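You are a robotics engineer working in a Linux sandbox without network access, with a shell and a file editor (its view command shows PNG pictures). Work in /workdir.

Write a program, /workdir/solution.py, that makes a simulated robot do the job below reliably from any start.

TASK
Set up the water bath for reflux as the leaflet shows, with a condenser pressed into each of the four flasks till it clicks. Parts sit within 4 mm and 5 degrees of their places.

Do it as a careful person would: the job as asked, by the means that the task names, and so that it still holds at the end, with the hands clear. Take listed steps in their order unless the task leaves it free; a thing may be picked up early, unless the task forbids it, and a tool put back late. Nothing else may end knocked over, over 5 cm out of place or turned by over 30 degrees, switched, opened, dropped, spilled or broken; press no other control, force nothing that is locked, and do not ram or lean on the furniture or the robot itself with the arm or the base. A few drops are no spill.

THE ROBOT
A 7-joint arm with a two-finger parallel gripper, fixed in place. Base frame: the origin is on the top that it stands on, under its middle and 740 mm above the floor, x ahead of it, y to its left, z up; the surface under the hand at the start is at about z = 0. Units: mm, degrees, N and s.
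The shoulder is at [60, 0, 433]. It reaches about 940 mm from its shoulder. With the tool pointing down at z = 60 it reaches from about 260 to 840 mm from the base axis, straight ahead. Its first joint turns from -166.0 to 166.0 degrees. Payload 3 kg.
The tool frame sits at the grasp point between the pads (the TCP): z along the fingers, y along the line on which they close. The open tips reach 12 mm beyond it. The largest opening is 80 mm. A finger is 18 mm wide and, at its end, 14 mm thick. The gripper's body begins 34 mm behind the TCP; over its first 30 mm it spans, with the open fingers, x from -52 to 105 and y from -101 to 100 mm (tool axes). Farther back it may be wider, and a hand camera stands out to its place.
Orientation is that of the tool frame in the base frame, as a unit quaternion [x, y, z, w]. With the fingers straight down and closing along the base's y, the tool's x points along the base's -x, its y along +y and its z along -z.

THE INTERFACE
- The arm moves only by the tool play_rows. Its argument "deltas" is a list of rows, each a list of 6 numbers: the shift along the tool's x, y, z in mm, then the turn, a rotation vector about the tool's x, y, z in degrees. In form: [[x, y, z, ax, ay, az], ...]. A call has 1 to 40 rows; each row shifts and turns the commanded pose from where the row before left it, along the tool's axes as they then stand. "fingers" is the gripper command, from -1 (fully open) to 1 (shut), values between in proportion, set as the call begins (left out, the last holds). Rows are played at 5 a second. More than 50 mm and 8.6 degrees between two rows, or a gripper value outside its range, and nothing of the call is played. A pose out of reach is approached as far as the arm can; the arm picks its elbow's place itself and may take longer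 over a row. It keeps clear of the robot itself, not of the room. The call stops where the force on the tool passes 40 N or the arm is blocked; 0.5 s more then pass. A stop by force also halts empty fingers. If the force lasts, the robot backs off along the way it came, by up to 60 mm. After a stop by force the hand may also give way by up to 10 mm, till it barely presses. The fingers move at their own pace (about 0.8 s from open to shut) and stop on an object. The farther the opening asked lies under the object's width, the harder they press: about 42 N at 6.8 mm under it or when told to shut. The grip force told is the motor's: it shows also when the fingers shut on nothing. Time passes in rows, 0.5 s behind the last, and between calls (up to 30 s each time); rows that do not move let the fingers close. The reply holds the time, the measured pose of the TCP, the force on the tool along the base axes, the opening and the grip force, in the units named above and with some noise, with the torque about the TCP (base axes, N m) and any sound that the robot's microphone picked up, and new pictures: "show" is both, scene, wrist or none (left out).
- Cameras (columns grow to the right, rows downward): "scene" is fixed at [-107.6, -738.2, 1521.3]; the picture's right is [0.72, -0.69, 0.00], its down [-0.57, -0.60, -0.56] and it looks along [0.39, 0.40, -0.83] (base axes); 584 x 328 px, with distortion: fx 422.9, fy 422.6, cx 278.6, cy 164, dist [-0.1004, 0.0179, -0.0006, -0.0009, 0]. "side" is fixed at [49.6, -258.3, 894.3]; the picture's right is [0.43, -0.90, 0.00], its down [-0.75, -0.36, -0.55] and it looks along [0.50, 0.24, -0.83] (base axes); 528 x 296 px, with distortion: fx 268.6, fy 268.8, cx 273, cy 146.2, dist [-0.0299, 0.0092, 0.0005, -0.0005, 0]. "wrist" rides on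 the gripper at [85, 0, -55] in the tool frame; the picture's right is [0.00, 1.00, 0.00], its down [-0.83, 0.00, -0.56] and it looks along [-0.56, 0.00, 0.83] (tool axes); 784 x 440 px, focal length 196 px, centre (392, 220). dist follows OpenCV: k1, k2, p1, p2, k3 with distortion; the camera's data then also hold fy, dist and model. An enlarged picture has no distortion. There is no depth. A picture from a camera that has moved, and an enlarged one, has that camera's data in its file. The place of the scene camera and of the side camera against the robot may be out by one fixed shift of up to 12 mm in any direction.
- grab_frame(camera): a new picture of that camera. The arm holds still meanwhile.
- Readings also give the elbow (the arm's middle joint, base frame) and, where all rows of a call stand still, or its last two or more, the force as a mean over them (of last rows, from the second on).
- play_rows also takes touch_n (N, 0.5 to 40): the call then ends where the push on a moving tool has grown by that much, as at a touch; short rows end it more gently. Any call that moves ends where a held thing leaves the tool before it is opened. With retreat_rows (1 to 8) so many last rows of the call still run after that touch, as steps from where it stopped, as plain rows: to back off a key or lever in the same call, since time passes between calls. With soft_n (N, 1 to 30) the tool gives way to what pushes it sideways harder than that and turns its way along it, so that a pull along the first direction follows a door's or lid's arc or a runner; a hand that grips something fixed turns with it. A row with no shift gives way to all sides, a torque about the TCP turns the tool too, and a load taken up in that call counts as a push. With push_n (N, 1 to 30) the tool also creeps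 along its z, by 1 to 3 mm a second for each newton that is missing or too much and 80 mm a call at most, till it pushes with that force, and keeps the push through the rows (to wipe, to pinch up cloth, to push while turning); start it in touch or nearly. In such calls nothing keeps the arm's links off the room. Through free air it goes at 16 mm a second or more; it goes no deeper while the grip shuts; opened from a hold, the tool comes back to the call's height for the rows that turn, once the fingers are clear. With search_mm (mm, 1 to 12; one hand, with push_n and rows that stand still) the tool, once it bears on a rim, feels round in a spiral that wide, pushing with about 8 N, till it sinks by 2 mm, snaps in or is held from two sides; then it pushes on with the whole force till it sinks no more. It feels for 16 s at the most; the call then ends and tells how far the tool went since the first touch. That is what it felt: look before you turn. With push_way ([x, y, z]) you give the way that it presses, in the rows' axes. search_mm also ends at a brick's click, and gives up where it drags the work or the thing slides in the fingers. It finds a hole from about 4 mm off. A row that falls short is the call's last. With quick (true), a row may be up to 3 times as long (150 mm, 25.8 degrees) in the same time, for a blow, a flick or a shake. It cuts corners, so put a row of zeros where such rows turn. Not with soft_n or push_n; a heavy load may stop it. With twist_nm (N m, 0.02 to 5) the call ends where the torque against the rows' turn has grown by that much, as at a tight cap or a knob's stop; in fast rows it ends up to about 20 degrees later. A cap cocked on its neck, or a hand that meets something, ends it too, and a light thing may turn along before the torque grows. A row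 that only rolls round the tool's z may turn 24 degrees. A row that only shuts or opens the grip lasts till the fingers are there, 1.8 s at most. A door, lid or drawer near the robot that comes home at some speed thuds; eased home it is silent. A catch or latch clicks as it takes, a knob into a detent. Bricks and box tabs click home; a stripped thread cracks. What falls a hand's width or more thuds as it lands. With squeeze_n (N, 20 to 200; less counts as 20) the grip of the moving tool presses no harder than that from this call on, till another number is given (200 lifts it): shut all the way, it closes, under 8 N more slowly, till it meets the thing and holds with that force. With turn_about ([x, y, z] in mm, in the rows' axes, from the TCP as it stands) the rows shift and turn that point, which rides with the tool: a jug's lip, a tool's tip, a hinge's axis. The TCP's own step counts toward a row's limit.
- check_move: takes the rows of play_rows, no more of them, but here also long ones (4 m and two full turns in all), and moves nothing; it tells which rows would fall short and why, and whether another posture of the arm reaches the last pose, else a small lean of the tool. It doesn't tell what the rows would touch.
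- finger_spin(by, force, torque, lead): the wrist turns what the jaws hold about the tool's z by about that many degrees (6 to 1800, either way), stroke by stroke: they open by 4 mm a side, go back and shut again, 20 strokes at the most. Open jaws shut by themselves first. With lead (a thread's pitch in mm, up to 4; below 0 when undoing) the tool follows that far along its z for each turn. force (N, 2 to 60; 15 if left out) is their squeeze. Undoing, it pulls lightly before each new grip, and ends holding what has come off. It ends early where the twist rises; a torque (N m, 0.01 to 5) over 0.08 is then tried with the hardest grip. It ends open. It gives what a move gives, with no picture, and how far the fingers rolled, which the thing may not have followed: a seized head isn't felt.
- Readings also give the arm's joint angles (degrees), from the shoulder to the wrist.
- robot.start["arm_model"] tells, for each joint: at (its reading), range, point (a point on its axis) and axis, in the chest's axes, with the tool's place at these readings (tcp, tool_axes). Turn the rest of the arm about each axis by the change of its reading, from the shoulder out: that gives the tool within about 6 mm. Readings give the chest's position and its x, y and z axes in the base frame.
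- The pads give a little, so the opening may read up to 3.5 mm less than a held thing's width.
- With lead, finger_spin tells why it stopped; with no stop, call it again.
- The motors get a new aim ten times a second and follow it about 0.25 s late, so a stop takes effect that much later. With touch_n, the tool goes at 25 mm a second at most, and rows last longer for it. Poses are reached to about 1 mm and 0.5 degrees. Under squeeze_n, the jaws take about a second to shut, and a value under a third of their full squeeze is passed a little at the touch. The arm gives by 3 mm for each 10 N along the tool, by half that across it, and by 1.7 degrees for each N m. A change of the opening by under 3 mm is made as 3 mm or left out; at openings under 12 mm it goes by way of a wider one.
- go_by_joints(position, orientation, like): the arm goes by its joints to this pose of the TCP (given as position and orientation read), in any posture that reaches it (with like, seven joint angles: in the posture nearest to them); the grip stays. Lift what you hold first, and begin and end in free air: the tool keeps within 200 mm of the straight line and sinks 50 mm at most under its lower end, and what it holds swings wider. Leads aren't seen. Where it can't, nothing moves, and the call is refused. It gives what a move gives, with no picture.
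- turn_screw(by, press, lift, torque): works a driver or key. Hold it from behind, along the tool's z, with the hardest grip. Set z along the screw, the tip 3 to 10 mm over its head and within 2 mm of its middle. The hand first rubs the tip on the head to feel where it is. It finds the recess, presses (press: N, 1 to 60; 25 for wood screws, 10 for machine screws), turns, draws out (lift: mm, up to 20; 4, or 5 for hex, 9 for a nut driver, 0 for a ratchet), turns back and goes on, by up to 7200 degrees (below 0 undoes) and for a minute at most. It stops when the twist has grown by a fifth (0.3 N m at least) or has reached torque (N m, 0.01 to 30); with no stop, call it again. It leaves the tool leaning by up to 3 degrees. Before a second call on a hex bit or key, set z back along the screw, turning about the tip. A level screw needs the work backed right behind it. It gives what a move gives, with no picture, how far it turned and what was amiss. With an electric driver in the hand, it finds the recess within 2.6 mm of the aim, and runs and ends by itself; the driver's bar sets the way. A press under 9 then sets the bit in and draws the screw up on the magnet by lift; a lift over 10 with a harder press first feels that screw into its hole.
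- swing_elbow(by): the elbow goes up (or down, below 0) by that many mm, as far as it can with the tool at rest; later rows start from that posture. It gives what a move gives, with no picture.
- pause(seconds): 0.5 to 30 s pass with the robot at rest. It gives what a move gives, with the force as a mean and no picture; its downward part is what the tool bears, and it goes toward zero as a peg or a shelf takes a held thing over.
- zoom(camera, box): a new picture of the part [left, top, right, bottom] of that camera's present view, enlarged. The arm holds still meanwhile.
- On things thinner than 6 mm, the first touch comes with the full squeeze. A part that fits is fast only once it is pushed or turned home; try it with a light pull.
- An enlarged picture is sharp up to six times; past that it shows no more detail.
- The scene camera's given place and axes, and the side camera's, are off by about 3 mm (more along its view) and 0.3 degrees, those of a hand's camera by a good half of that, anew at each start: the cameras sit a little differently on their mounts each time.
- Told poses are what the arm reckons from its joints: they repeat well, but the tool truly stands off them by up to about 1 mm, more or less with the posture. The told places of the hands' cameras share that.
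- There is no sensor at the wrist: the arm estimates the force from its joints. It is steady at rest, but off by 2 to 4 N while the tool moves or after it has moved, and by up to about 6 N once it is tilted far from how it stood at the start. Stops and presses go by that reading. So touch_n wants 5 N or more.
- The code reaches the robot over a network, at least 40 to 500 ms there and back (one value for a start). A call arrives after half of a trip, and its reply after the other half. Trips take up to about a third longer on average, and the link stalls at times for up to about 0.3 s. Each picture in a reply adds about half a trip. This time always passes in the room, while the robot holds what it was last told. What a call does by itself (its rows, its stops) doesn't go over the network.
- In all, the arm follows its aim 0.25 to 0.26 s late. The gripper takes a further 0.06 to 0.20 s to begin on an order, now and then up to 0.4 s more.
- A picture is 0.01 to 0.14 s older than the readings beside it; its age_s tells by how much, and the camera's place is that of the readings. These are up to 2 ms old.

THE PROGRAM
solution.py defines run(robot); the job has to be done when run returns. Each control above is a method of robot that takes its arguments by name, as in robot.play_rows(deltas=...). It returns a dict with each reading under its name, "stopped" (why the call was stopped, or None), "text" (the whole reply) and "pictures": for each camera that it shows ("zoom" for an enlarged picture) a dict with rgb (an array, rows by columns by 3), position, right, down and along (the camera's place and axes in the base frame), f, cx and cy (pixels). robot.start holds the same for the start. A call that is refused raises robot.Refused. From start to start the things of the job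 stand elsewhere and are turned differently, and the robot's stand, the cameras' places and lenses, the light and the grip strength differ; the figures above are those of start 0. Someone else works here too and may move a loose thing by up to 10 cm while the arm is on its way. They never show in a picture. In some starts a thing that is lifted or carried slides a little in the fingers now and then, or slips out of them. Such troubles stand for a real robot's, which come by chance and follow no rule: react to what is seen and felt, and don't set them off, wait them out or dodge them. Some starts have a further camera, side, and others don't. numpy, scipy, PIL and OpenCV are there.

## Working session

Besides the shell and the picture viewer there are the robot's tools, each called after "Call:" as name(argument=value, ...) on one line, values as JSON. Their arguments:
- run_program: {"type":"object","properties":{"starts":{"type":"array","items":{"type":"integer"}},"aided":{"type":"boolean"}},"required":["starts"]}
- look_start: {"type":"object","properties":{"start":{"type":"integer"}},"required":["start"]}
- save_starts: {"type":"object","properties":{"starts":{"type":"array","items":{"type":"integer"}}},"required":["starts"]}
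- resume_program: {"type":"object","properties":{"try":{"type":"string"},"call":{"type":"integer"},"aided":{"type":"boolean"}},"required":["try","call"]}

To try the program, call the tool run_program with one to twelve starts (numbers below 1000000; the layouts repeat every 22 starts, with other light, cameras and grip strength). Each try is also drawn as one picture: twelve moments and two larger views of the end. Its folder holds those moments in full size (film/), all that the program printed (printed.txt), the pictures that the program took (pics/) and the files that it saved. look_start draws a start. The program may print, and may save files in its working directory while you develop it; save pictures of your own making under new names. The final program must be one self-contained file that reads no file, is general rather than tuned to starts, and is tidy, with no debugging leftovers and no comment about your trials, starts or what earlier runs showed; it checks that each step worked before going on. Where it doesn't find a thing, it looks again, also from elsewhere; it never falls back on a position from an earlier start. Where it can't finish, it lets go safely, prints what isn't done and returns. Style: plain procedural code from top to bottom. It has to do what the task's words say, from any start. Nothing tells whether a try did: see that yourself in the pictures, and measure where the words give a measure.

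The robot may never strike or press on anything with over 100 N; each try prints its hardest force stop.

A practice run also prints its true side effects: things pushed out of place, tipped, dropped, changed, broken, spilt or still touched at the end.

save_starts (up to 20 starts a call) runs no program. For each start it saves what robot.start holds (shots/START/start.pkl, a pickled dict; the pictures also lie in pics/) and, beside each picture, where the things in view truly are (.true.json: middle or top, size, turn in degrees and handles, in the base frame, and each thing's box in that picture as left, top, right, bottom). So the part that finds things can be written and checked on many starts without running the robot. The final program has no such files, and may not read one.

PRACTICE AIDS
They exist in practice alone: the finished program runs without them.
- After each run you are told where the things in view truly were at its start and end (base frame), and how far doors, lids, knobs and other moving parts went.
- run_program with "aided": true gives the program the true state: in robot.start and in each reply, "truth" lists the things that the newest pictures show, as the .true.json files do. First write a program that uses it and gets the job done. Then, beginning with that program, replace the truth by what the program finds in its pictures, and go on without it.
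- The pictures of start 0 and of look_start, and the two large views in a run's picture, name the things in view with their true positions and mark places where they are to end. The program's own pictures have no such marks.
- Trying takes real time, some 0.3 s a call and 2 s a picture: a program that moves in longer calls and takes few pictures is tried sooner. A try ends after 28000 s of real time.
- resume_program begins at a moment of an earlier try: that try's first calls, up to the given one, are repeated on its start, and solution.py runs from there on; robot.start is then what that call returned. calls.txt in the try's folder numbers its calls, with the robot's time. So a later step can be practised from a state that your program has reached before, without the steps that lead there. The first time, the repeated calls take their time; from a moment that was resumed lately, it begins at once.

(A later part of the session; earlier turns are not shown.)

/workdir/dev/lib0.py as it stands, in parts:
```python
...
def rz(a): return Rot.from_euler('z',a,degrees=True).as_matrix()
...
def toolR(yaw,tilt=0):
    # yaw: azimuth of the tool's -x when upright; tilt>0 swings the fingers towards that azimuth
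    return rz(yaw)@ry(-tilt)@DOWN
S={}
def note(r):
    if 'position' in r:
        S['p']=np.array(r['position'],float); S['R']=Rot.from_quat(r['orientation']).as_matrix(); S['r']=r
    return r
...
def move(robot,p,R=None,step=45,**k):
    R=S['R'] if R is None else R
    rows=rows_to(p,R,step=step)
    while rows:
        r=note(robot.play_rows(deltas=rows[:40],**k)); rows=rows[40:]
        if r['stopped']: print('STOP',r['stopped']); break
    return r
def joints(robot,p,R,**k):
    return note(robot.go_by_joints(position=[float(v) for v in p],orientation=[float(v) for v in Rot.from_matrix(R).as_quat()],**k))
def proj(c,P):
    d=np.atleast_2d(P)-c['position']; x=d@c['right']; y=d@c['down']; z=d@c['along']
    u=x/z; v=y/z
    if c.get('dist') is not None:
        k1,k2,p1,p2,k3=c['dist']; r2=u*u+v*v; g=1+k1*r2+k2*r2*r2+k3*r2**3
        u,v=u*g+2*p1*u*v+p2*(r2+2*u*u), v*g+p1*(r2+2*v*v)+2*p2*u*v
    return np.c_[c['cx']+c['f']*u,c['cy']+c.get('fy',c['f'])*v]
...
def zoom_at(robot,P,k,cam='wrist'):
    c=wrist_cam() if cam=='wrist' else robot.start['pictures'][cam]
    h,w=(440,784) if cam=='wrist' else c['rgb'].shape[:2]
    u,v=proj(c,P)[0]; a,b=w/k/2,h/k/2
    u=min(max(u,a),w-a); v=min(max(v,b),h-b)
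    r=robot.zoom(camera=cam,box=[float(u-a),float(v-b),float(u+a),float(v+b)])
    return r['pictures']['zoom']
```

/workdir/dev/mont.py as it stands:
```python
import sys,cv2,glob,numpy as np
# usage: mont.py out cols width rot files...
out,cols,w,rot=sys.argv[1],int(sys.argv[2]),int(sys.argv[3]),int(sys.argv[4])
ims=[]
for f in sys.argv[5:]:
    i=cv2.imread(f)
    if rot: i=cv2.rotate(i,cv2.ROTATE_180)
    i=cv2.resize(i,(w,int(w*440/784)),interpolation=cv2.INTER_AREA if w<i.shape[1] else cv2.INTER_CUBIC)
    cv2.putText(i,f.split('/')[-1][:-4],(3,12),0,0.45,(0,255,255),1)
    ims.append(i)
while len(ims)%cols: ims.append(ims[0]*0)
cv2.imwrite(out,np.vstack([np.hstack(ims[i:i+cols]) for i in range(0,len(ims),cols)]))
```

Call:
run_program(starts=[10])

```text
start 10: the program ran to its end; ended at 39 s after 24 calls; force stops 0; side effects: none; picture: runs/005_start10/film.png
truly, at the start (base frame, mm): flask rack middle [297.0, 193.0, 36.0], turned 1.0 degrees; bath cover middle [281.0, -20.0, 18.0], turned 1.0 degrees; reflux flask middle [691.0, 8.0, 55.0], turned 167.0 degrees; cover ring middle [463.0, -77.0, 12.0], turned 179.0 degrees; reflux flask middle [787.0, -2.0, 55.0], turned 180.0 degrees; cover ring middle [562.0, -91.0, 12.0], turned 177.0 degrees; reflux flask middle [923.0, 26.0, 55.0], turned 149.0 degrees; cover ring middle [679.0, -96.0, 12.0], turned -174.0 degrees; reflux flask middle [931.0, -91.0, 55.0], turned -177.0 degrees; cover ring middle [804.0, -111.0, 12.0], turned 169.0 degrees; bath thermometer middle [930.0, 214.0, 101.0], turned -163.0 degrees; air condenser middle [735.0, 153.0, 124.0], turned -163.0 degrees; air condenser middle [782.0, 168.0, 124.0], turned -163.0 degrees; air condenser middle [830.0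, 182.0, 124.0], turned -163.0 degrees; air condenser middle [878.0, 197.0, 124.0], turned -163.0 degrees; leaflet middle [476.0, 411.0, 133.0], turned -1.0 degrees
truly, at the end (base frame, mm): flask rack middle [297.0, 193.0, 36.0], turned 1.0 degrees; bath cover middle [281.0, -20.0, 18.0], turned 1.0 degrees; reflux flask middle [691.0, 8.0, 55.0], turned 167.0 degrees; cover ring middle [463.0, -77.0, 12.0], turned 179.0 degrees; reflux flask middle [787.0, -2.0, 55.0], turned 180.0 degrees; cover ring middle [562.0, -91.0, 12.0], turned 177.0 degrees; reflux flask middle [923.0, 26.0, 55.0], turned 149.0 degrees; cover ring middle [679.0, -96.0, 12.0], turned -174.0 degrees; reflux flask middle [931.0, -91.0, 55.0], turned -177.0 degrees; cover ring middle [804.0, -111.0, 12.0], turned 169.0 degrees; bath thermometer middle [930.0, 214.0, 101.0], turned -163.0 degrees; air condenser middle [735.0, 153.0, 124.0], turned -163.0 degrees; air condenser middle [782.0, 168.0, 124.0], turned -163.0 degrees; air condenser middle [830.0, 182.0, 124.0], turned -163.0 degrees; air condenser middle [878.0, 197.0, 124.0], turned -163.0 degrees
```

```bash
cd /workdir; P=runs/005_start10/pics; ls $P/*.png; python3 dev/mont.py v/z.png 2 784 0 $P/00[1-9]_zoom.png $P/01[0-3]_zoom.png $P/016*.png;  python3 dev/mont.py v/z2.png 2 784 1 $P/019*.png $P/02*.png
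```

```text
runs/005_start10/pics/000_scene.png
runs/005_start10/pics/000_side.png
runs/005_start10/pics/000_wrist.png
runs/005_start10/pics/003_zoom.png
runs/005_start10/pics/006_zoom.png
runs/005_start10/pics/010_zoom.png
runs/005_start10/pics/012_zoom.png
runs/005_start10/pics/015_zoom.png
runs/005_start10/pics/019_wrist.png
runs/005_start10/pics/024_wrist.png
runs/005_start10/pics/025_zoom.png
runs/005_start10/pics/026_zoom.png
runs/005_start10/pics/027_zoom.png
runs/005_start10/pics/028_zoom.png
runs/005_start10/pics/030_zoom.png[ WARN:0@0.048] global loadsave.cpp:275 findDecoder imread_('runs/005_start10/pics/016*.png'): can't open/read file: check file path/integrity
Traceback (most recent call last):
  File "/workdir/dev/mont.py", line 8, in <module>
    i=cv2.resize(i,(w,int(w*440/784)),interpolation=cv2.INTER_AREA if w<i.shape[1] else cv2.INTER_CUBIC)
                                                                        ^^^^^^^
AttributeError: 'NoneType' object has no attribute 'shape'
```

View /workdir/v/z.png

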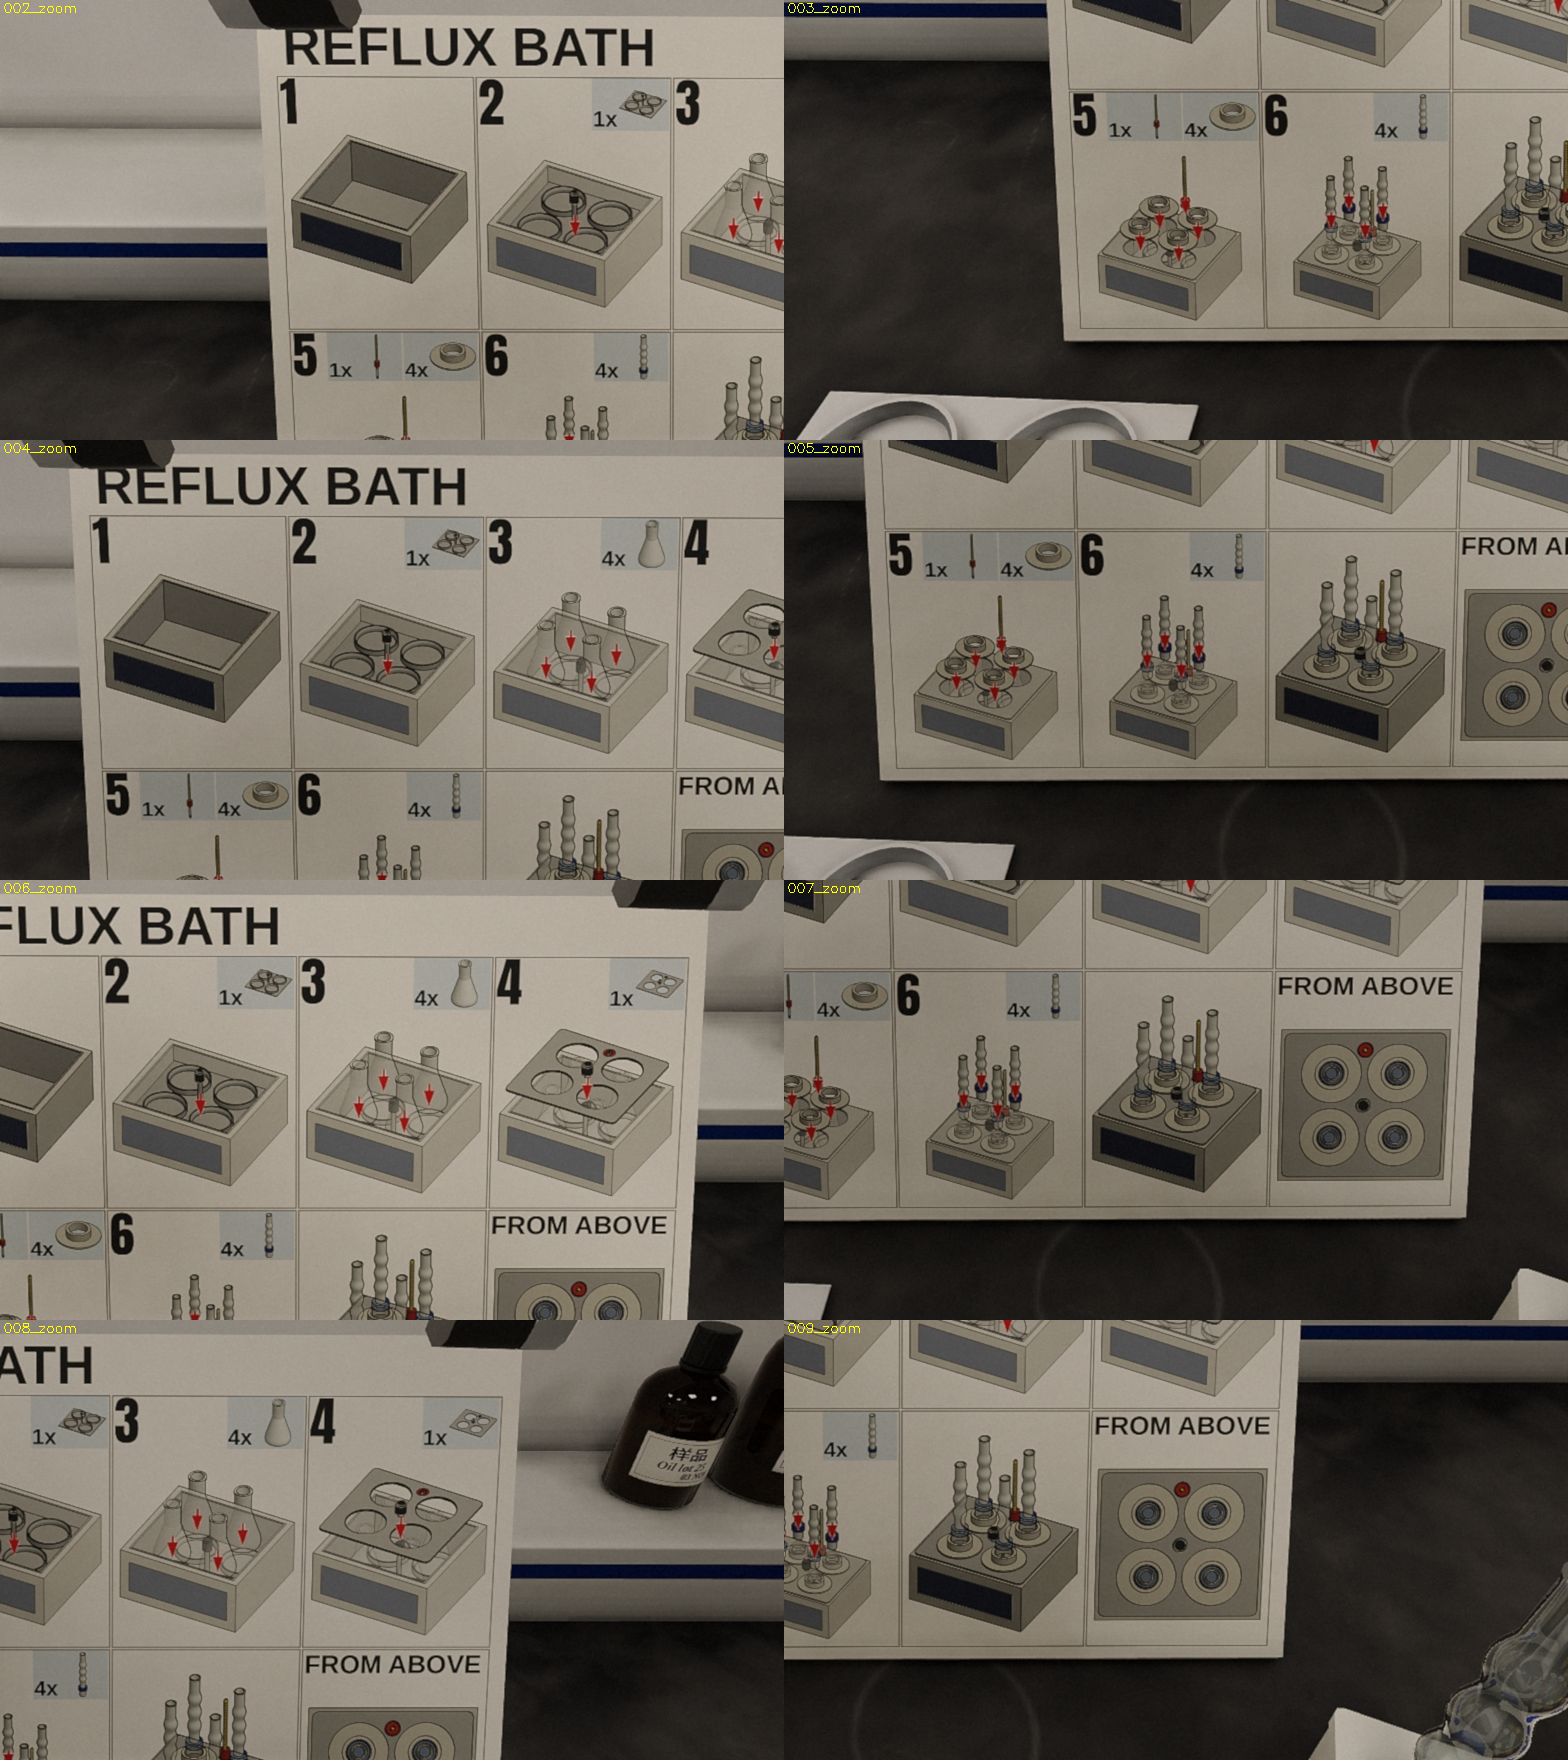

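View /workdir/v/z2.png

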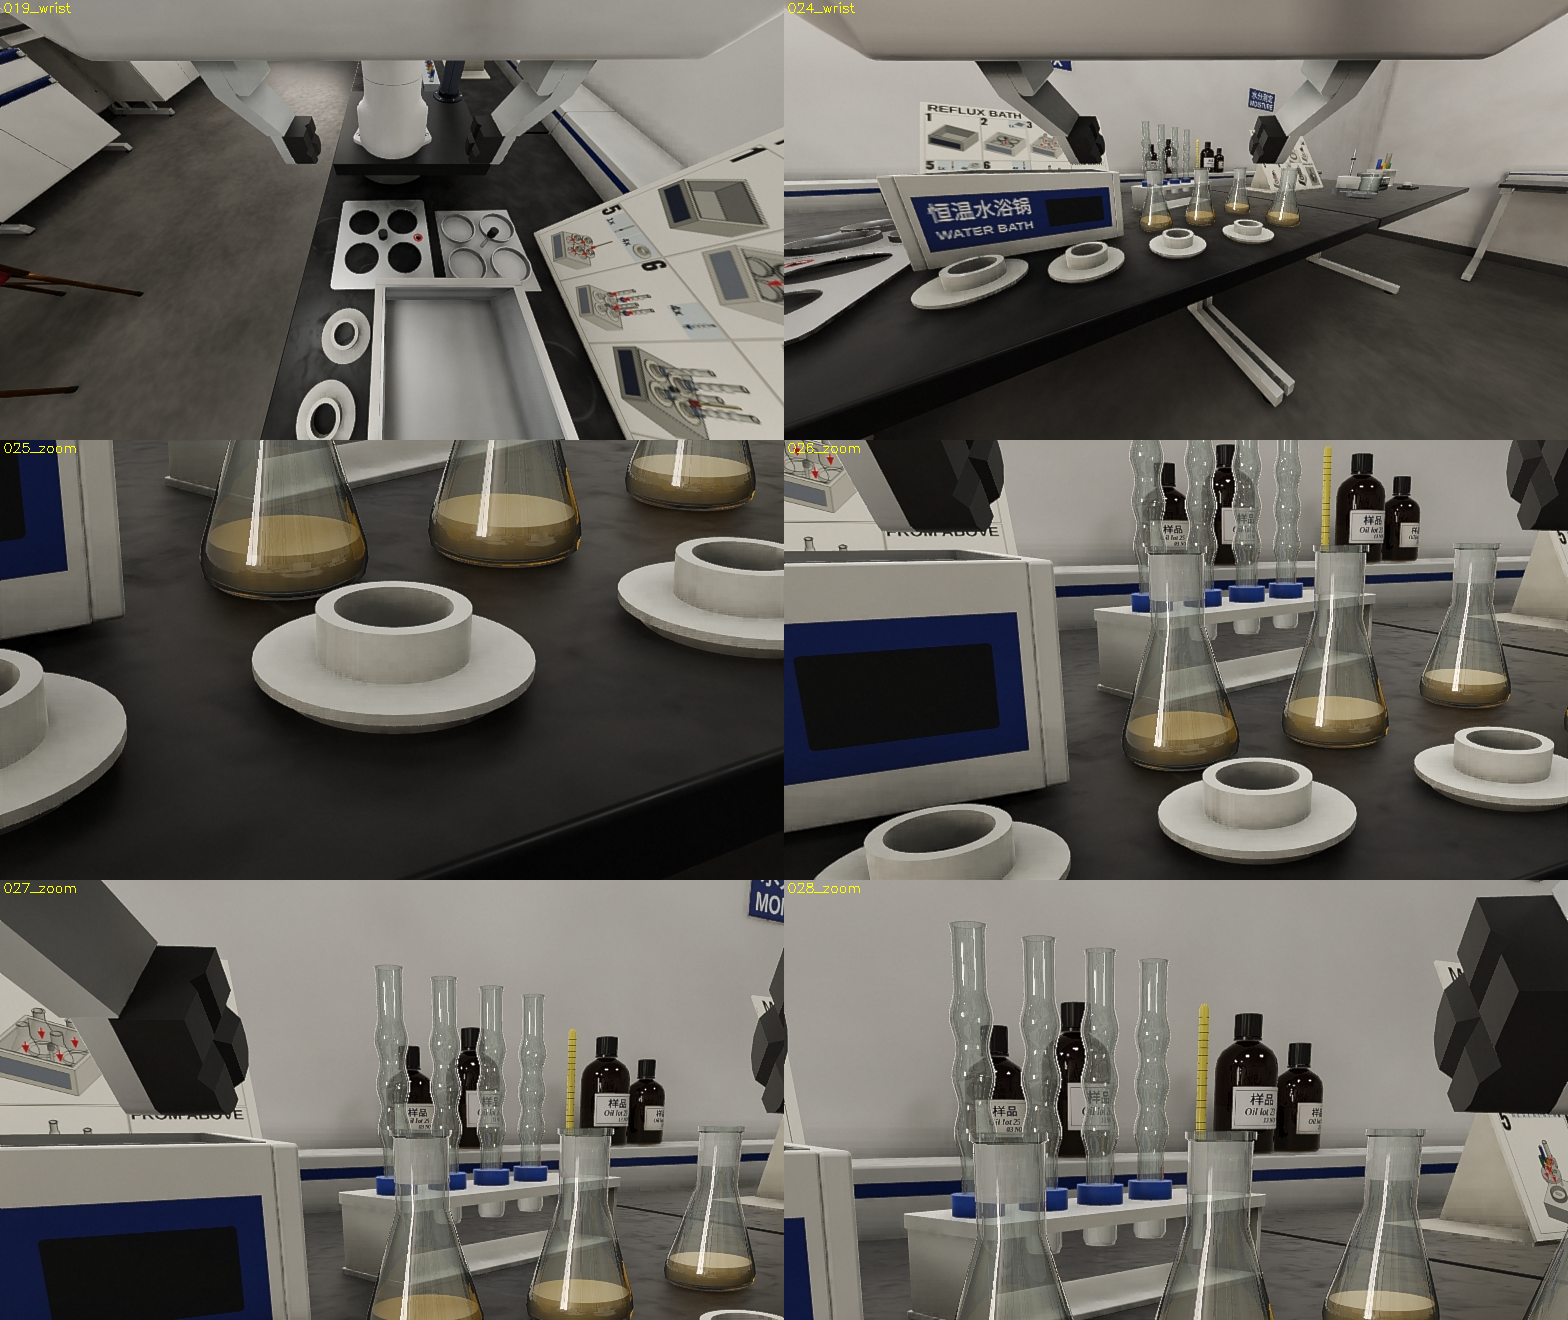

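```bash
cd /workdir; P=runs/005_start10/pics; python3 dev/mont.py v/z.png 2 700 0 $P/003_zoom.png $P/006_zoom.png $P/010_zoom.png $P/012_zoom.png $P/015_zoom.png $P/030_zoom.png
```

```text
(no output)
```

View /workdir/v/z.png

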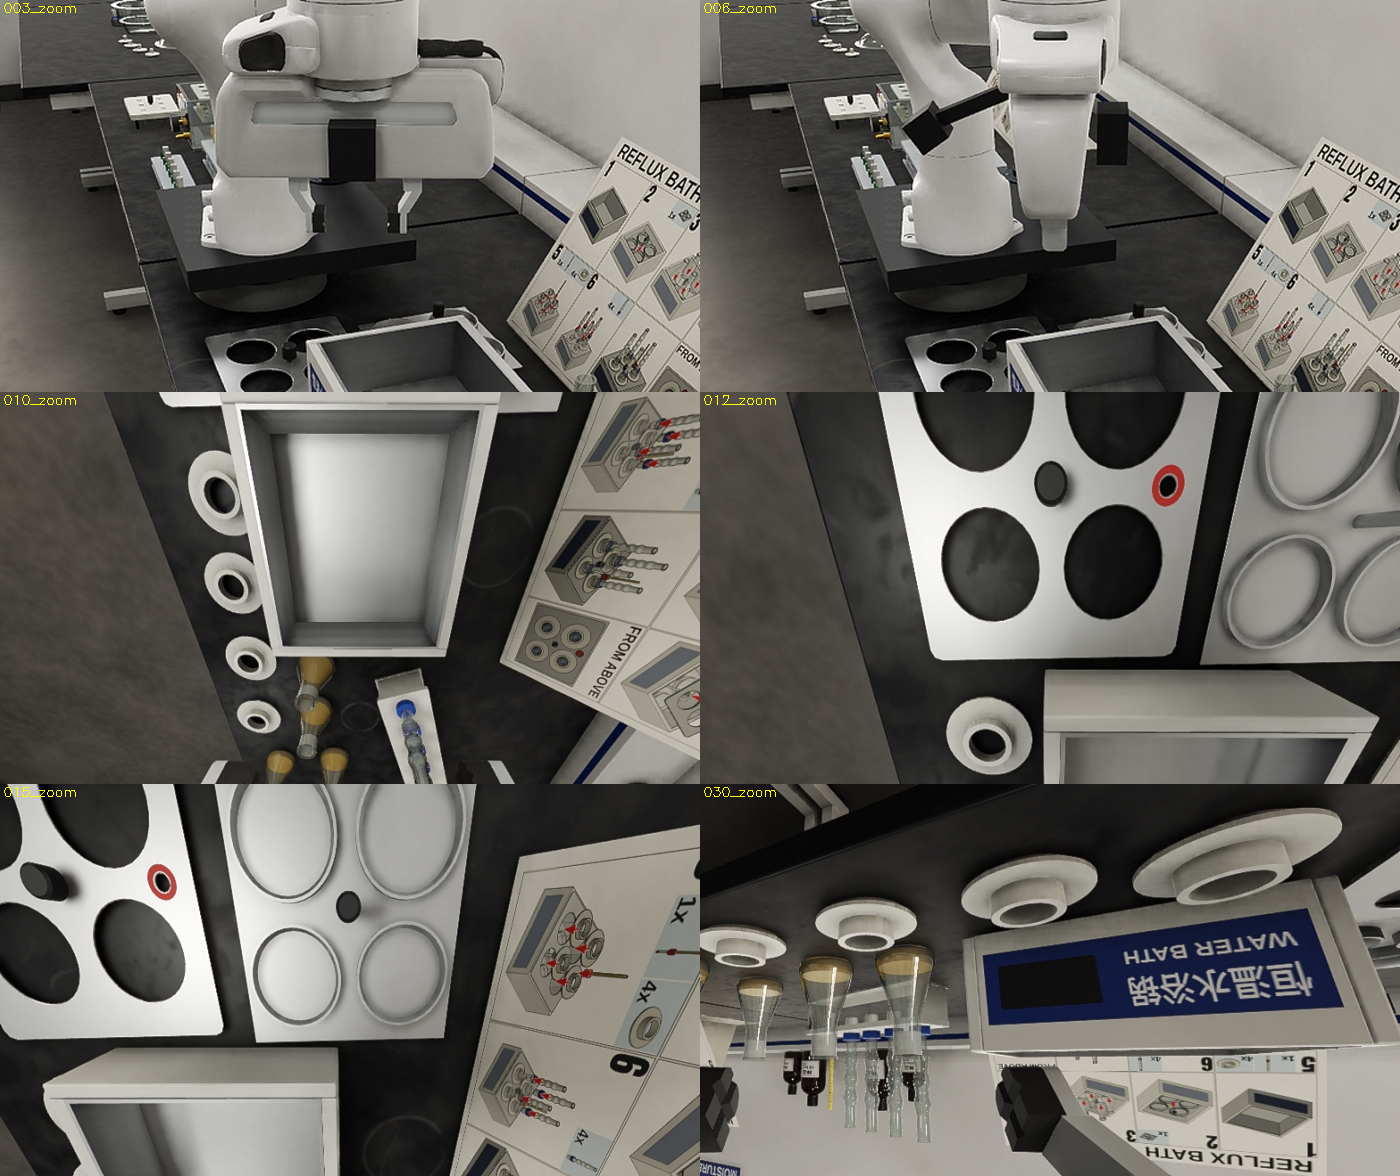

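```bash
cd /workdir; cat > dev/rect.py <<'E'
import json,cv2,numpy as np,sys
sys.path.insert(0,'/workdir/dev')
from lib0 import *
def load(f):
    c=json.load(open(f[:-4]+'.json'))
    for k in ('position','right','down','along'): c[k]=np.array(c[k],float)
    c['rgb']=cv2.imread(f)[...,::-1].copy(); return c
def rect(c,o,ex,ey,xr,yr,s=3,grid=10,gain=1.0):
    o,ex,ey=map(lambda v:np.array(v,float),(o,ex,ey))
    xs=np.arange(xr[0],xr[1],1/s); ys=np.arange(yr[1],yr[0],-1/s)
    X,Y=np.meshgrid(xs,ys); P=o+X.reshape(-1,1)*ex+Y.reshape(-1,1)*ey
    uv=(proj(c,P)-0.5).astype(np.float32).reshape(X.shape+(2,))
    im=cv2.remap(c['rgb'][...,::-1],uv[...,0],uv[...,1],cv2.INTER_CUBIC)
    im=np.clip(im*gain,0,255).astype(np.uint8)
    if grid:
        ov=im.copy()
        for x in range(int(np.ceil(xr[0]/grid))*grid,int(xr[1]),grid):
            u=int(round((x-xr[0])*s)); cv2.line(ov,(u,0),(u,im.shape[0]),(0,255,0),1)
        for y in range(int(np.ceil(yr[0]/grid))*grid,int(yr[1]),grid):
            v=int(round((yr[1]-y)*s)); cv2.line(ov,(0,v),(im.shape[1],v),(0,255,0),1)
        im=cv2.addWeighted(im,.8,ov,.2,0)
        for x in range(int(np.ceil(xr[0]/grid/2))*grid*2,int(xr[1]),grid*2):
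            cv2.putText(im,str(x),(int((x-xr[0])*s)-6,10),0,.35,(0,255,255),1)
        for y in range(int(np.ceil(yr[0]/grid/2))*grid*2,int(yr[1]),grid*2):
            cv2.putText(im,str(y),(0,int((yr[1]-y)*s)+3),0,.35,(0,255,255),1)
    return im
def hcat(ims):
    h=max(i.shape[0] for i in ims)
    return np.hstack([np.pad(i,((0,h-i.shape[0]),(0,4),(0,0))) for i in ims])
def vcat(ims):
    w=max(i.shape[1] for i in ims)
    return np.vstack([np.pad(i,((0,4),(0,w-i.shape[1]),(0,0))) for i in ims])
def side(c,p,xr,yr,s=4,**k):
    d=np.array(p[:2])-c['position'][:2]; d/=np.linalg.norm(d)
    return rect(c,[p[0],p[1],0],[d[1],-d[0],0],[0,0,1],xr,yr,s,**k)
E
cat > dev/m1.py <<'E'
from rect import *
P='runs/005_start10/pics/'
R=toolR(70); c=load(P+'006_zoom.png')
a=rect(c,[700,-50,380],-R[:,0],[0,0,1],(-120,80),(-30,170),3.5)
b=side(load(P+'028_zoom.png'),[735,153],(-30,30),(20,220),4)
b2=side(load(P+'028_zoom.png'),[830,182],(-30,30),(20,220),4)
b3=side(load(P+'028_zoom.png'),[930,214],(-20,20),(20,220),4)
d=side(load(P+'026_zoom.png'),[787,-2],(-40,40),(-10,120),5)
e=side(load(P+'025_zoom.png'),[679,-96],(-45,45),(-20,40),5)
cv2.imwrite('v/z.png',hcat([a,b,b2,b3,vcat([d,e])]))
E
PYTHONPATH=dev python3 dev/m1.py
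```

```text
Traceback (most recent call last):
  File "/workdir/dev/m1.py", line 1, in <module>
    from rect import *
  File "/workdir/dev/rect.py", line 1, in <module>
    import json,cv2,numpy as np,sys
ModuleNotFoundError: No module named 'cv2'
```

View /workdir/v/z.png

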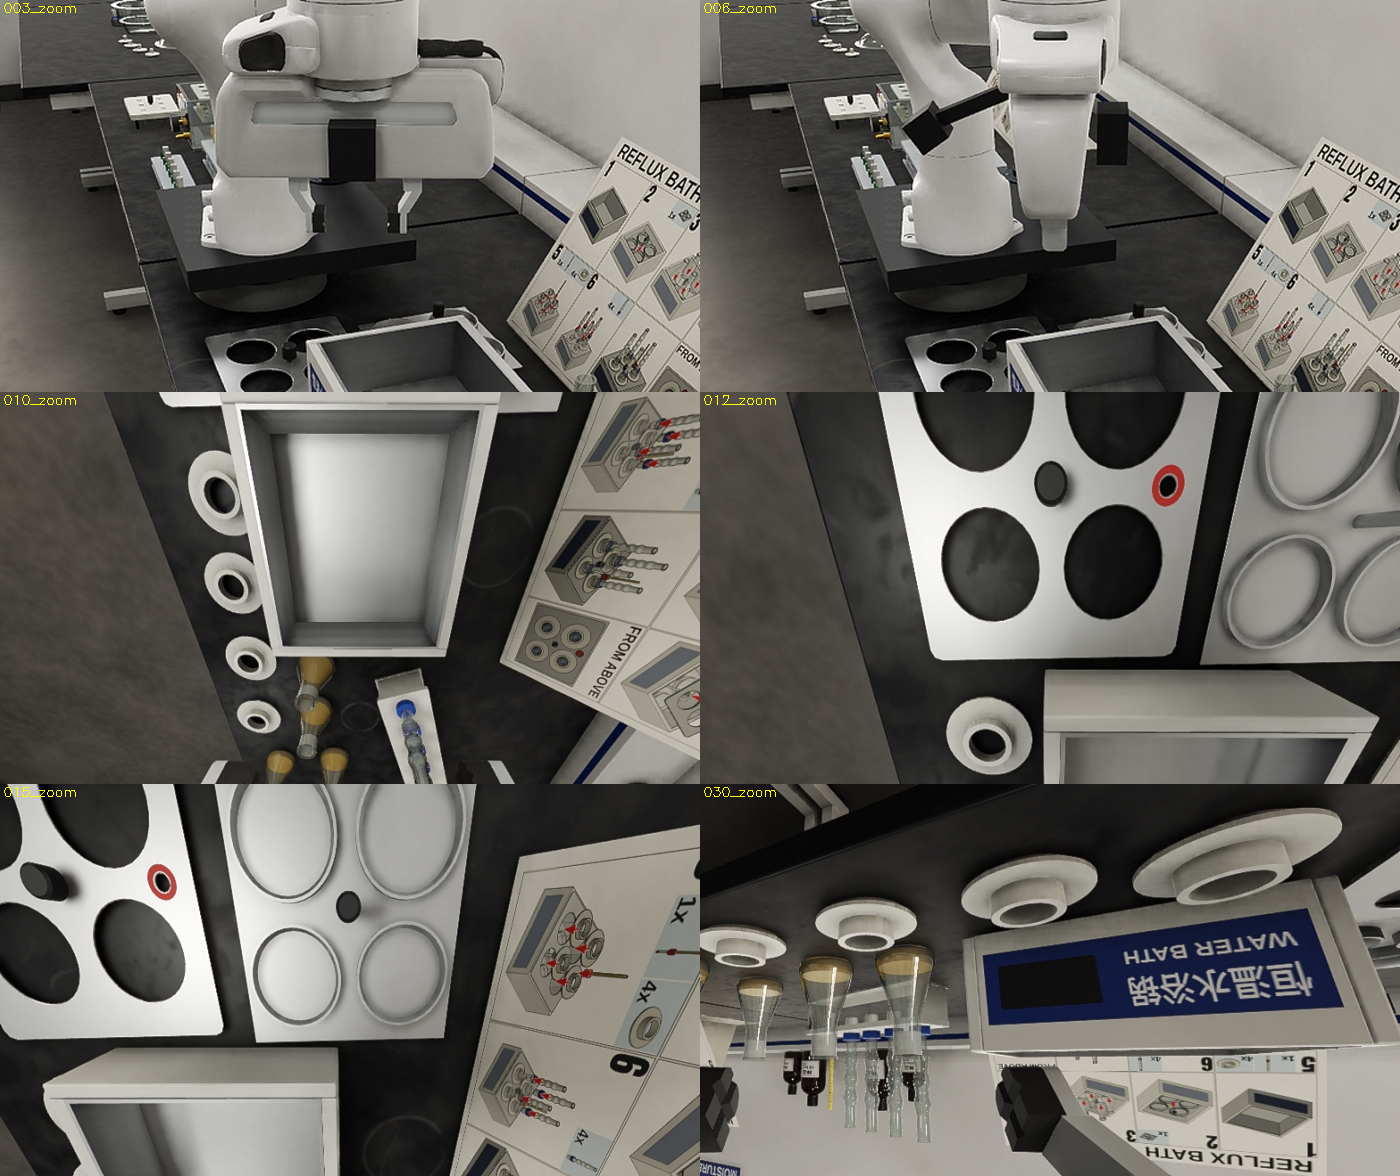

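```bash
cd /workdir; rm v/z.png; python3 dev/m1.py
```

```text
(no output)
```

View /workdir/v/z.png

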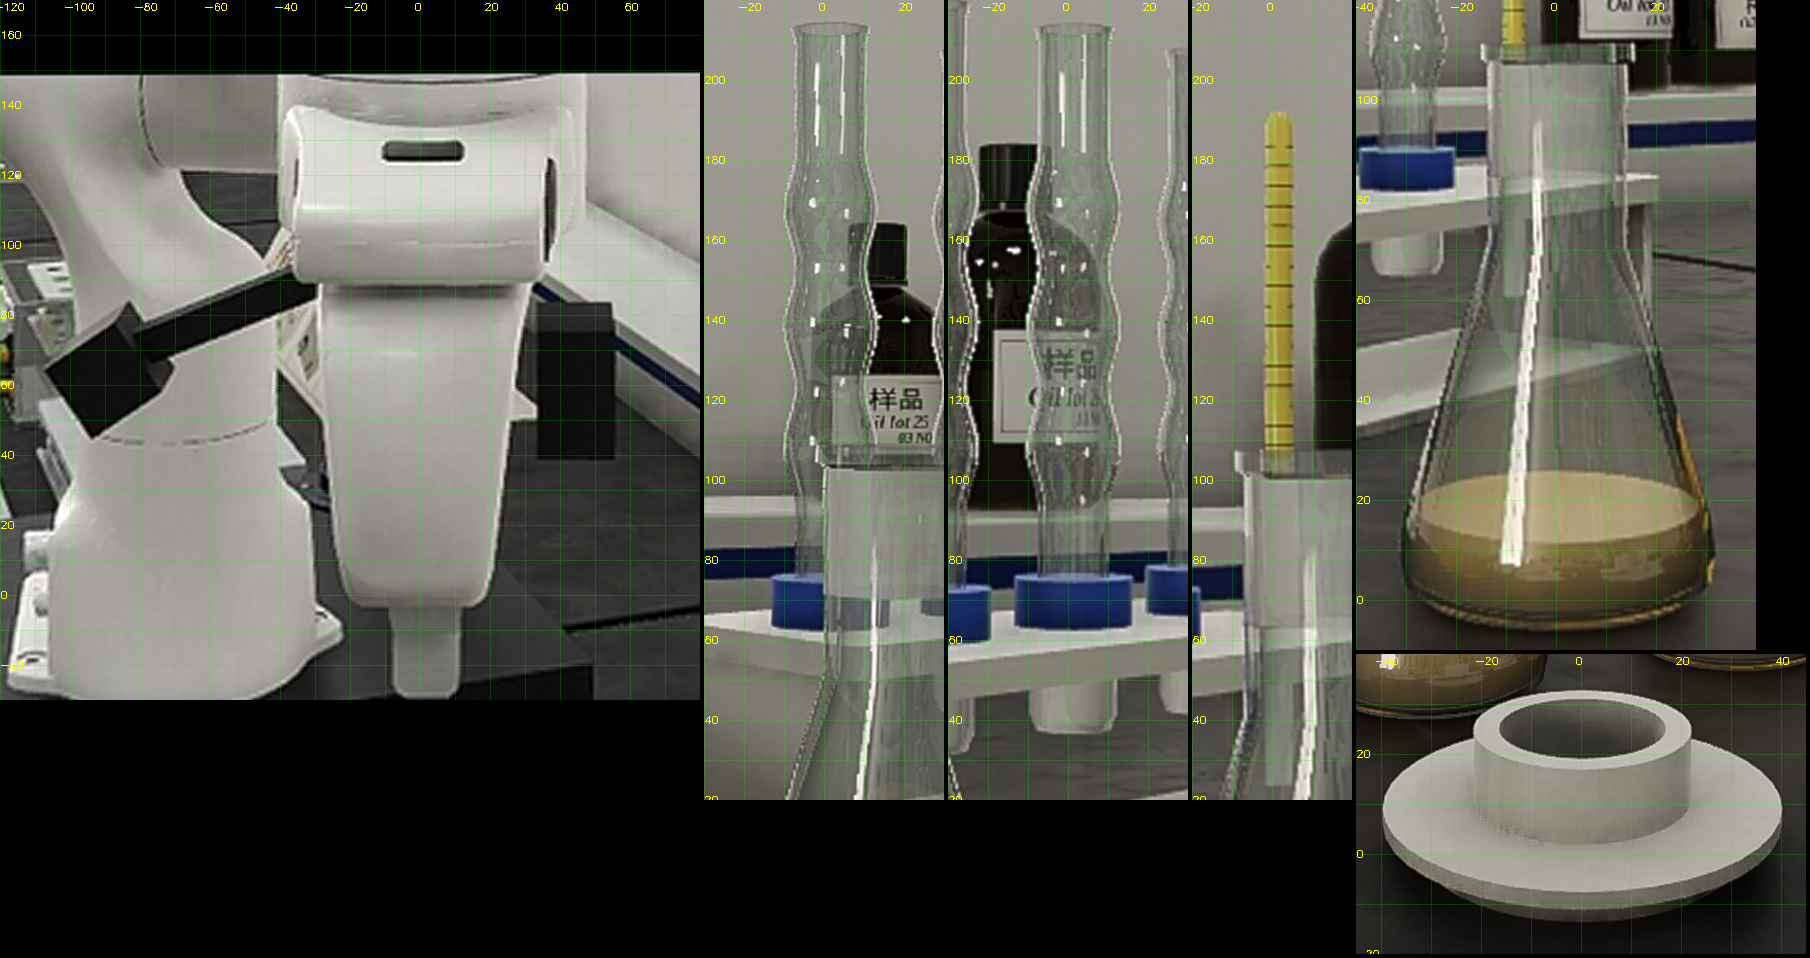

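```bash
cd /workdir; cat > dev/m2.py <<'E'
from rect import *
P='runs/005_start10/pics/'
def top(f,p,yaw,z,w=120,s=2.6,**k):
    R=rz(yaw); return rect(load(P+f),[p[0],p[1],z],R[:,0],R[:,1],(-w,w),(-w,w),s,**k)
a=top('012_zoom.png',[281,-20],1,9)
b=top('015_zoom.png',[297,193],1,3)
c=top('010_zoom.png',[520,70],0,90,w=130,s=2.4)
cv2.imwrite('v/z.png',hcat([a,b,c]))
# triangulate by hand
def ray(c,u,v):
    d=c['along']+c['right']*(u-c['cx'])/c['f']+c['down']*(v-c['cy'])/c['f']; return c['position'],d/np.linalg.norm(d)
def tri(*rs):
    A=sum(np.eye(3)-np.outer(d,d) for o,d in rs); b=sum((np.eye(3)-np.outer(d,d))@o for o,d in rs)
    return np.linalg.solve(A,b)
k=784/700
c10,c12,c15,c30=[load(P+f) for f in ('010_zoom.png','012_zoom.png','015_zoom.png','030_zoom.png')]
print('rim inner corner',tri(ray(c10,241*k,(409-392)*k),ray(c12,(1064-700)*k,(738-392)*k),ray(c15,70*k,(1104-784)*k)))
print('rim inner corner2',tri(ray(c10,484*k,(411-392)*k),ray(c12,(1362-700)*k,(733-392)*k),ray(c15,322*k,(1100-784)*k)))
print('port',tri(ray(c12,(1168-700)*k,(486-392)*k),ray(c15,162*k,(882-784)*k)))
print('knob',tri(ray(c12,(1051-700)*k,(483-392)*k),ray(c15,36*k,(880-784)*k)))
E
python3 dev/m2.py
```

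```text
rim inner corner [413.94102397  -9.93581668 103.72578941]
rim inner corner2 [412.25912703 174.80066618 103.59933026]
port [280.92420512  56.55945227   8.47831222]
knob [282.142834   -19.23264091  32.52352105]
```

View /workdir/v/z.png

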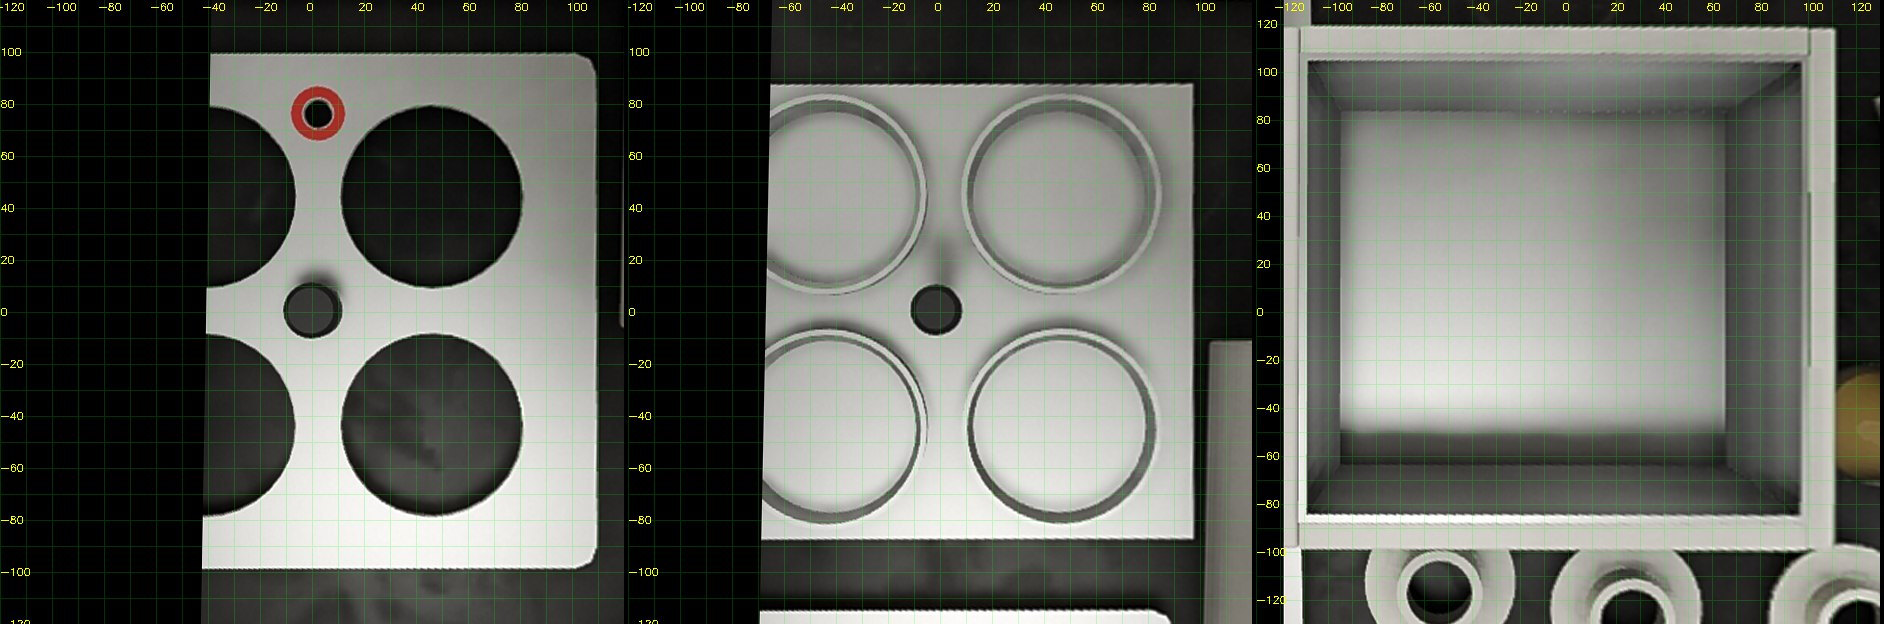

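```bash
cd /workdir; cat > dev/e3.py <<'E'
def run(robot):
    note(robot.start)
    # start 5
    joints(robot,[500,-100,330],toolR(0,0))
    R=S['R']
    zoom_at(robot,S['p']+R@[0,42,0],6)
    robot.play_rows(deltas=[[0]*6]*5,fingers=0.3)
    zoom_at(robot,S['p']+R@[0,0,0],5)
    robot.play_rows(deltas=[[0]*6]*5,fingers=-1)
    joints(robot,[450,0,330],toolR(180,0))
    zoom_at(robot,[150,0,100],1.6)
    joints(robot,[380,-200,260],toolR(150,15))
    zoom_at(robot,[150,-50,70],2)
    joints(robot,[450,0,330],toolR(0,0))
    def chk(p,R):
        r=robot.check_move(deltas=[list(map(float,list(S['R'].T@(np.array(p)-S['p']))+list(Rot.from_matrix(S['R'].T@R).as_rotvec(degrees=True))))])
        print(p,{k:v for k,v in r.items() if k!='pictures'})
    for x in (236,260,280):
      for t in (0,-10,-20):
        print(t,end=' '); chk([x,-30,28],toolR(-10,t))
    for x in (925,935,942,950):
        chk([x,0,100],toolR(0,46))
    # real reach, over the bench's edge
    joints(robot,[600,-400,300],toolR(-35,30))
    u=np.array([np.cos(np.radians(-35)),np.sin(np.radians(-35)),0])
    for d in (800,850,865,875,880,885,895):
        r=move(robot,[60,0,100]+u*d,toolR(-35,46),step=25)
        print(d,np.hypot(S['p'][0]-60,S['p'][1]),S['p'][2],np.degrees(np.arccos(-S['R'][2,2])),r['joint angles'],r['contact_force'],r['time'],r['stopped'])
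    print(r['text'])
    for z in (110,130,150):
        r=move(robot,[60,0,z]+u*880,toolR(-35,46),step=25)
        print(d,np.hypot(S['p'][0]-60,S['p'][1]),S['p'][2],np.degrees(np.arccos(-S['R'][2,2])),r['joint angles'],r['contact_force'],r['time'],r['stopped'])
E
cat dev/lib0.py dev/e3.py > solution.py
```

```text
(no output)
```

Call:
run_program(starts=[27])

```text
start 27: the program ran to its end; ended at 29 s after 34 calls; force stops 0; side effects: none; picture: runs/006_start27/film.png
truly, at the start (base frame, mm): flask rack middle [255.0, 190.0, 36.0], turned 3.0 degrees; bath cover middle [236.0, -30.0, 18.0], turned 0.0 degrees; reflux flask middle [668.0, 5.0, 55.0], turned 162.0 degrees; cover ring middle [415.0, -112.0, 12.0], turned -171.0 degrees; reflux flask middle [779.0, -7.0, 55.0], turned 180.0 degrees; cover ring middle [540.0, -79.0, 12.0], turned 170.0 degrees; reflux flask middle [916.0, 6.0, 55.0], turned -169.0 degrees; cover ring middle [664.0, -117.0, 12.0], turned -171.0 degrees; reflux flask middle [889.0, -89.0, 55.0], turned 165.0 degrees; cover ring middle [767.0, -98.0, 12.0], turned 174.0 degrees; bath thermometer middle [861.0, 130.0, 101.0], turned 161.0 degrees; air condenser middle [668.0, 197.0, 124.0], turned 161.0 degrees; air condenser middle [715.0, 180.0, 124.0], turned 161.0 degrees; air condenser middle [762.0, 164.0, 124.0], turned 161.0 degrees; air condenser middle [810.0, 148.0, 124.0], turned 161.0 degrees; leaflet middle [419.0, 418.0, 133.0], turned -1.0 degrees
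truly, at the end (base frame, mm): flask rack middle [255.0, 190.0, 36.0], turned 3.0 degrees; bath cover middle [236.0, -30.0, 18.0], turned 0.0 degrees; reflux flask middle [668.0, 5.0, 55.0], turned 162.0 degrees; cover ring middle [415.0, -112.0, 12.0], turned -171.0 degrees; reflux flask middle [779.0, -7.0, 55.0], turned 180.0 degrees; cover ring middle [540.0, -79.0, 12.0], turned 170.0 degrees; reflux flask middle [916.0, 6.0, 55.0], turned -169.0 degrees; cover ring middle [664.0, -117.0, 12.0], turned -171.0 degrees; reflux flask middle [889.0, -89.0, 55.0], turned 165.0 degrees; cover ring middle [767.0, -98.0, 12.0], turned 174.0 degrees; bath thermometer middle [861.0, 130.0, 101.0], turned 161.0 degrees; air condenser middle [668.0, 197.0, 124.0], turned 161.0 degrees; air condenser middle [715.0, 180.0, 124.0], turned 161.0 degrees; air condenser middle [762.0, 164.0, 124.0], turned 161.0 degrees; air condenser middle [810.0, 148.0, 124.0], turned 161.0 degrees
'text': 'every row is in reach', 'every row is in reach': ''}
-20 [280, -30, 28] {'stopped': None, 'text': 'every row is in reach', 'every row is in reach': ''}
[925, 0, 100] {'stopped': None, 'text': 'every row is in reach', 'every row is in reach': ''}
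[935, 0, 100] {'stopped': None, 'text': 'every row is in reach', 'every row is in reach': ''}
[942, 0, 100] {'stopped': None, 'text': 'every row is in reach', 'every row is in reach': ''}
[950, 0, 100] {'stopped': None, 'text': 'would fall short: row 1 (row 1: the arm is stretched; short by 7.0 mm and 1.0 degrees; no clear posture reaches the last pose from here)', 'would fall short': 'row 1 (row 1: the arm is stretched; short by 7.0 mm and 1.0 degrees; no clear posture reaches the last pose from here)'}
800 799.6359171523001 100.4 45.99174850257847 [-36.7, 69.2, 7.1, 79.4, 20.5, -15.8, -23.9] [-0.7, 0.2, -2.6] 21.3 None
850 851.31317974057 99.6 45.896467492018765 [-32.0, 79.0, -0.8, 58.7, 21.8, -3.8, -19.4] [0.1, 0.0, -4.1] 22.4 None
865 864.8140435955003 100.8 45.99708629584017 [-31.0, 82.8, -3.6, 51.1, 21.7, 0.2, -16.9] [-0.3, -0.4, -1.6] 23.2 None
875 875.0300166280012 99.1 45.84866643855943 [-30.0, 87.8, -7.6, 42.2, 21.4, 4.6, -12.5] [-0.3, 0.6, -3.3] 23.9 None
880 880.4783529423083 101.1 46.05809925997002 [-30.7, 90.6, -8.1, 36.6, 20.6, 7.2, -11.7] [-0.4, -0.5, -2.9] 24.8 None
885 883.2057800988397 99.9 46.23924233205467 [-34.1, 98.0, -2.9, 23.1, 5.5, 12.7, -2.3] [1.0, 2.1, -2.8] 25.7 None
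895 883.2631544449254 100.0 46.33992858818541 [-34.1, 98.0, -2.8, 23.1, 5.6, 12.7, -2.5] [0.9, 2.0, -2.8] 26.5 None
time: 26.5
position: [783.4, -506.8, 100.0]
orientation: [0.276, 0.877, -0.116, 0.376]
contact_force: [0.9, 2.0, -2.8]
moment: [-0.07, -0.05, -0.27]
finger_gap: 80.0
gripper_force: 0.1
joint angles: [-34.1, 98.0, -2.8, 23.1, 5.6, 12.7, -2.5]
elbow: [306.8, -172.1, 307.0]
out of reach, approached as far as the arm can: row 1 (row 1: joint 2 at its end (1 is at the shoulder); short by 13.0 mm and 0.0 degrees)
joints allow a turn about the tool's z of: [130.0, -220.0]
chest position: [0.0, 0.1, 432.9]
chest axes: [[1.0, 0.0, 0.0], [0.0, 1.0, 0.0], [0.0, 0.0, 1.0]]
895 879.1177907425148 110.5 45.95971997520476 [-33.8, 86.0, -1.9, 43.5, 4.4, 4.6, -2.0] [0.4, 0.5, -2.4] 27.4 None
895 880.4859169799367 129.5 46.03982797900037 [-34.2, 81.9, -0.8, 48.5, 4.2, 3.6, -3.3] [1.1, 0.4, -1.8] 28.4 None
895 879.7895486990056 149.7 45.84866643855943 [-33.7, 77.6, -1.7, 53.5, 4.6, 3.0, -2.6] [-2.1, 0.8, -3.0] 29.2 None
```

```bash
cd /workdir; P=runs/006_start27; head -9 $P/printed.txt | cut -c1-230; python3 dev/mont.py v/z.png 2 700 0 $P/pics/*_zoom.png
```

```text
0 [236, -30, 28] {'stopped': None, 'text': "would fall short: row 1 (row 1: the arm would meet the robot's body; short by 46.0 mm and 1.0 degrees; no clear posture reaches the last pose from here; it does with the tool turned by [
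-10 [236, -30, 28] {'stopped': None, 'text': "would fall short: row 1 (row 1: the arm would meet the robot's body; short by 22.0 mm and 1.0 degrees; no clear posture reaches the last pose from here; it does with the tool turned by
-20 [236, -30, 28] {'stopped': None, 'text': 'every row is in reach', 'every row is in reach': ''}
0 [260, -30, 28] {'stopped': None, 'text': 'every row is in reach', 'every row is in reach': ''}
-10 [260, -30, 28] {'stopped': None, 'text': 'every row is in reach', 'every row is in reach': ''}
-20 [260, -30, 28] {'stopped': None, 'text': 'every row is in reach', 'every row is in reach': ''}
0 [280, -30, 28] {'stopped': None, 'text': 'every row is in reach', 'every row is in reach': ''}
-10 [280, -30, 28] {'stopped': None, 'text': 'every row is in reach', 'every row is in reach': ''}
-20 [280, -30, 28] {'stopped': None, 'text': 'every row is in reach', 'every row is in reach': ''}
```

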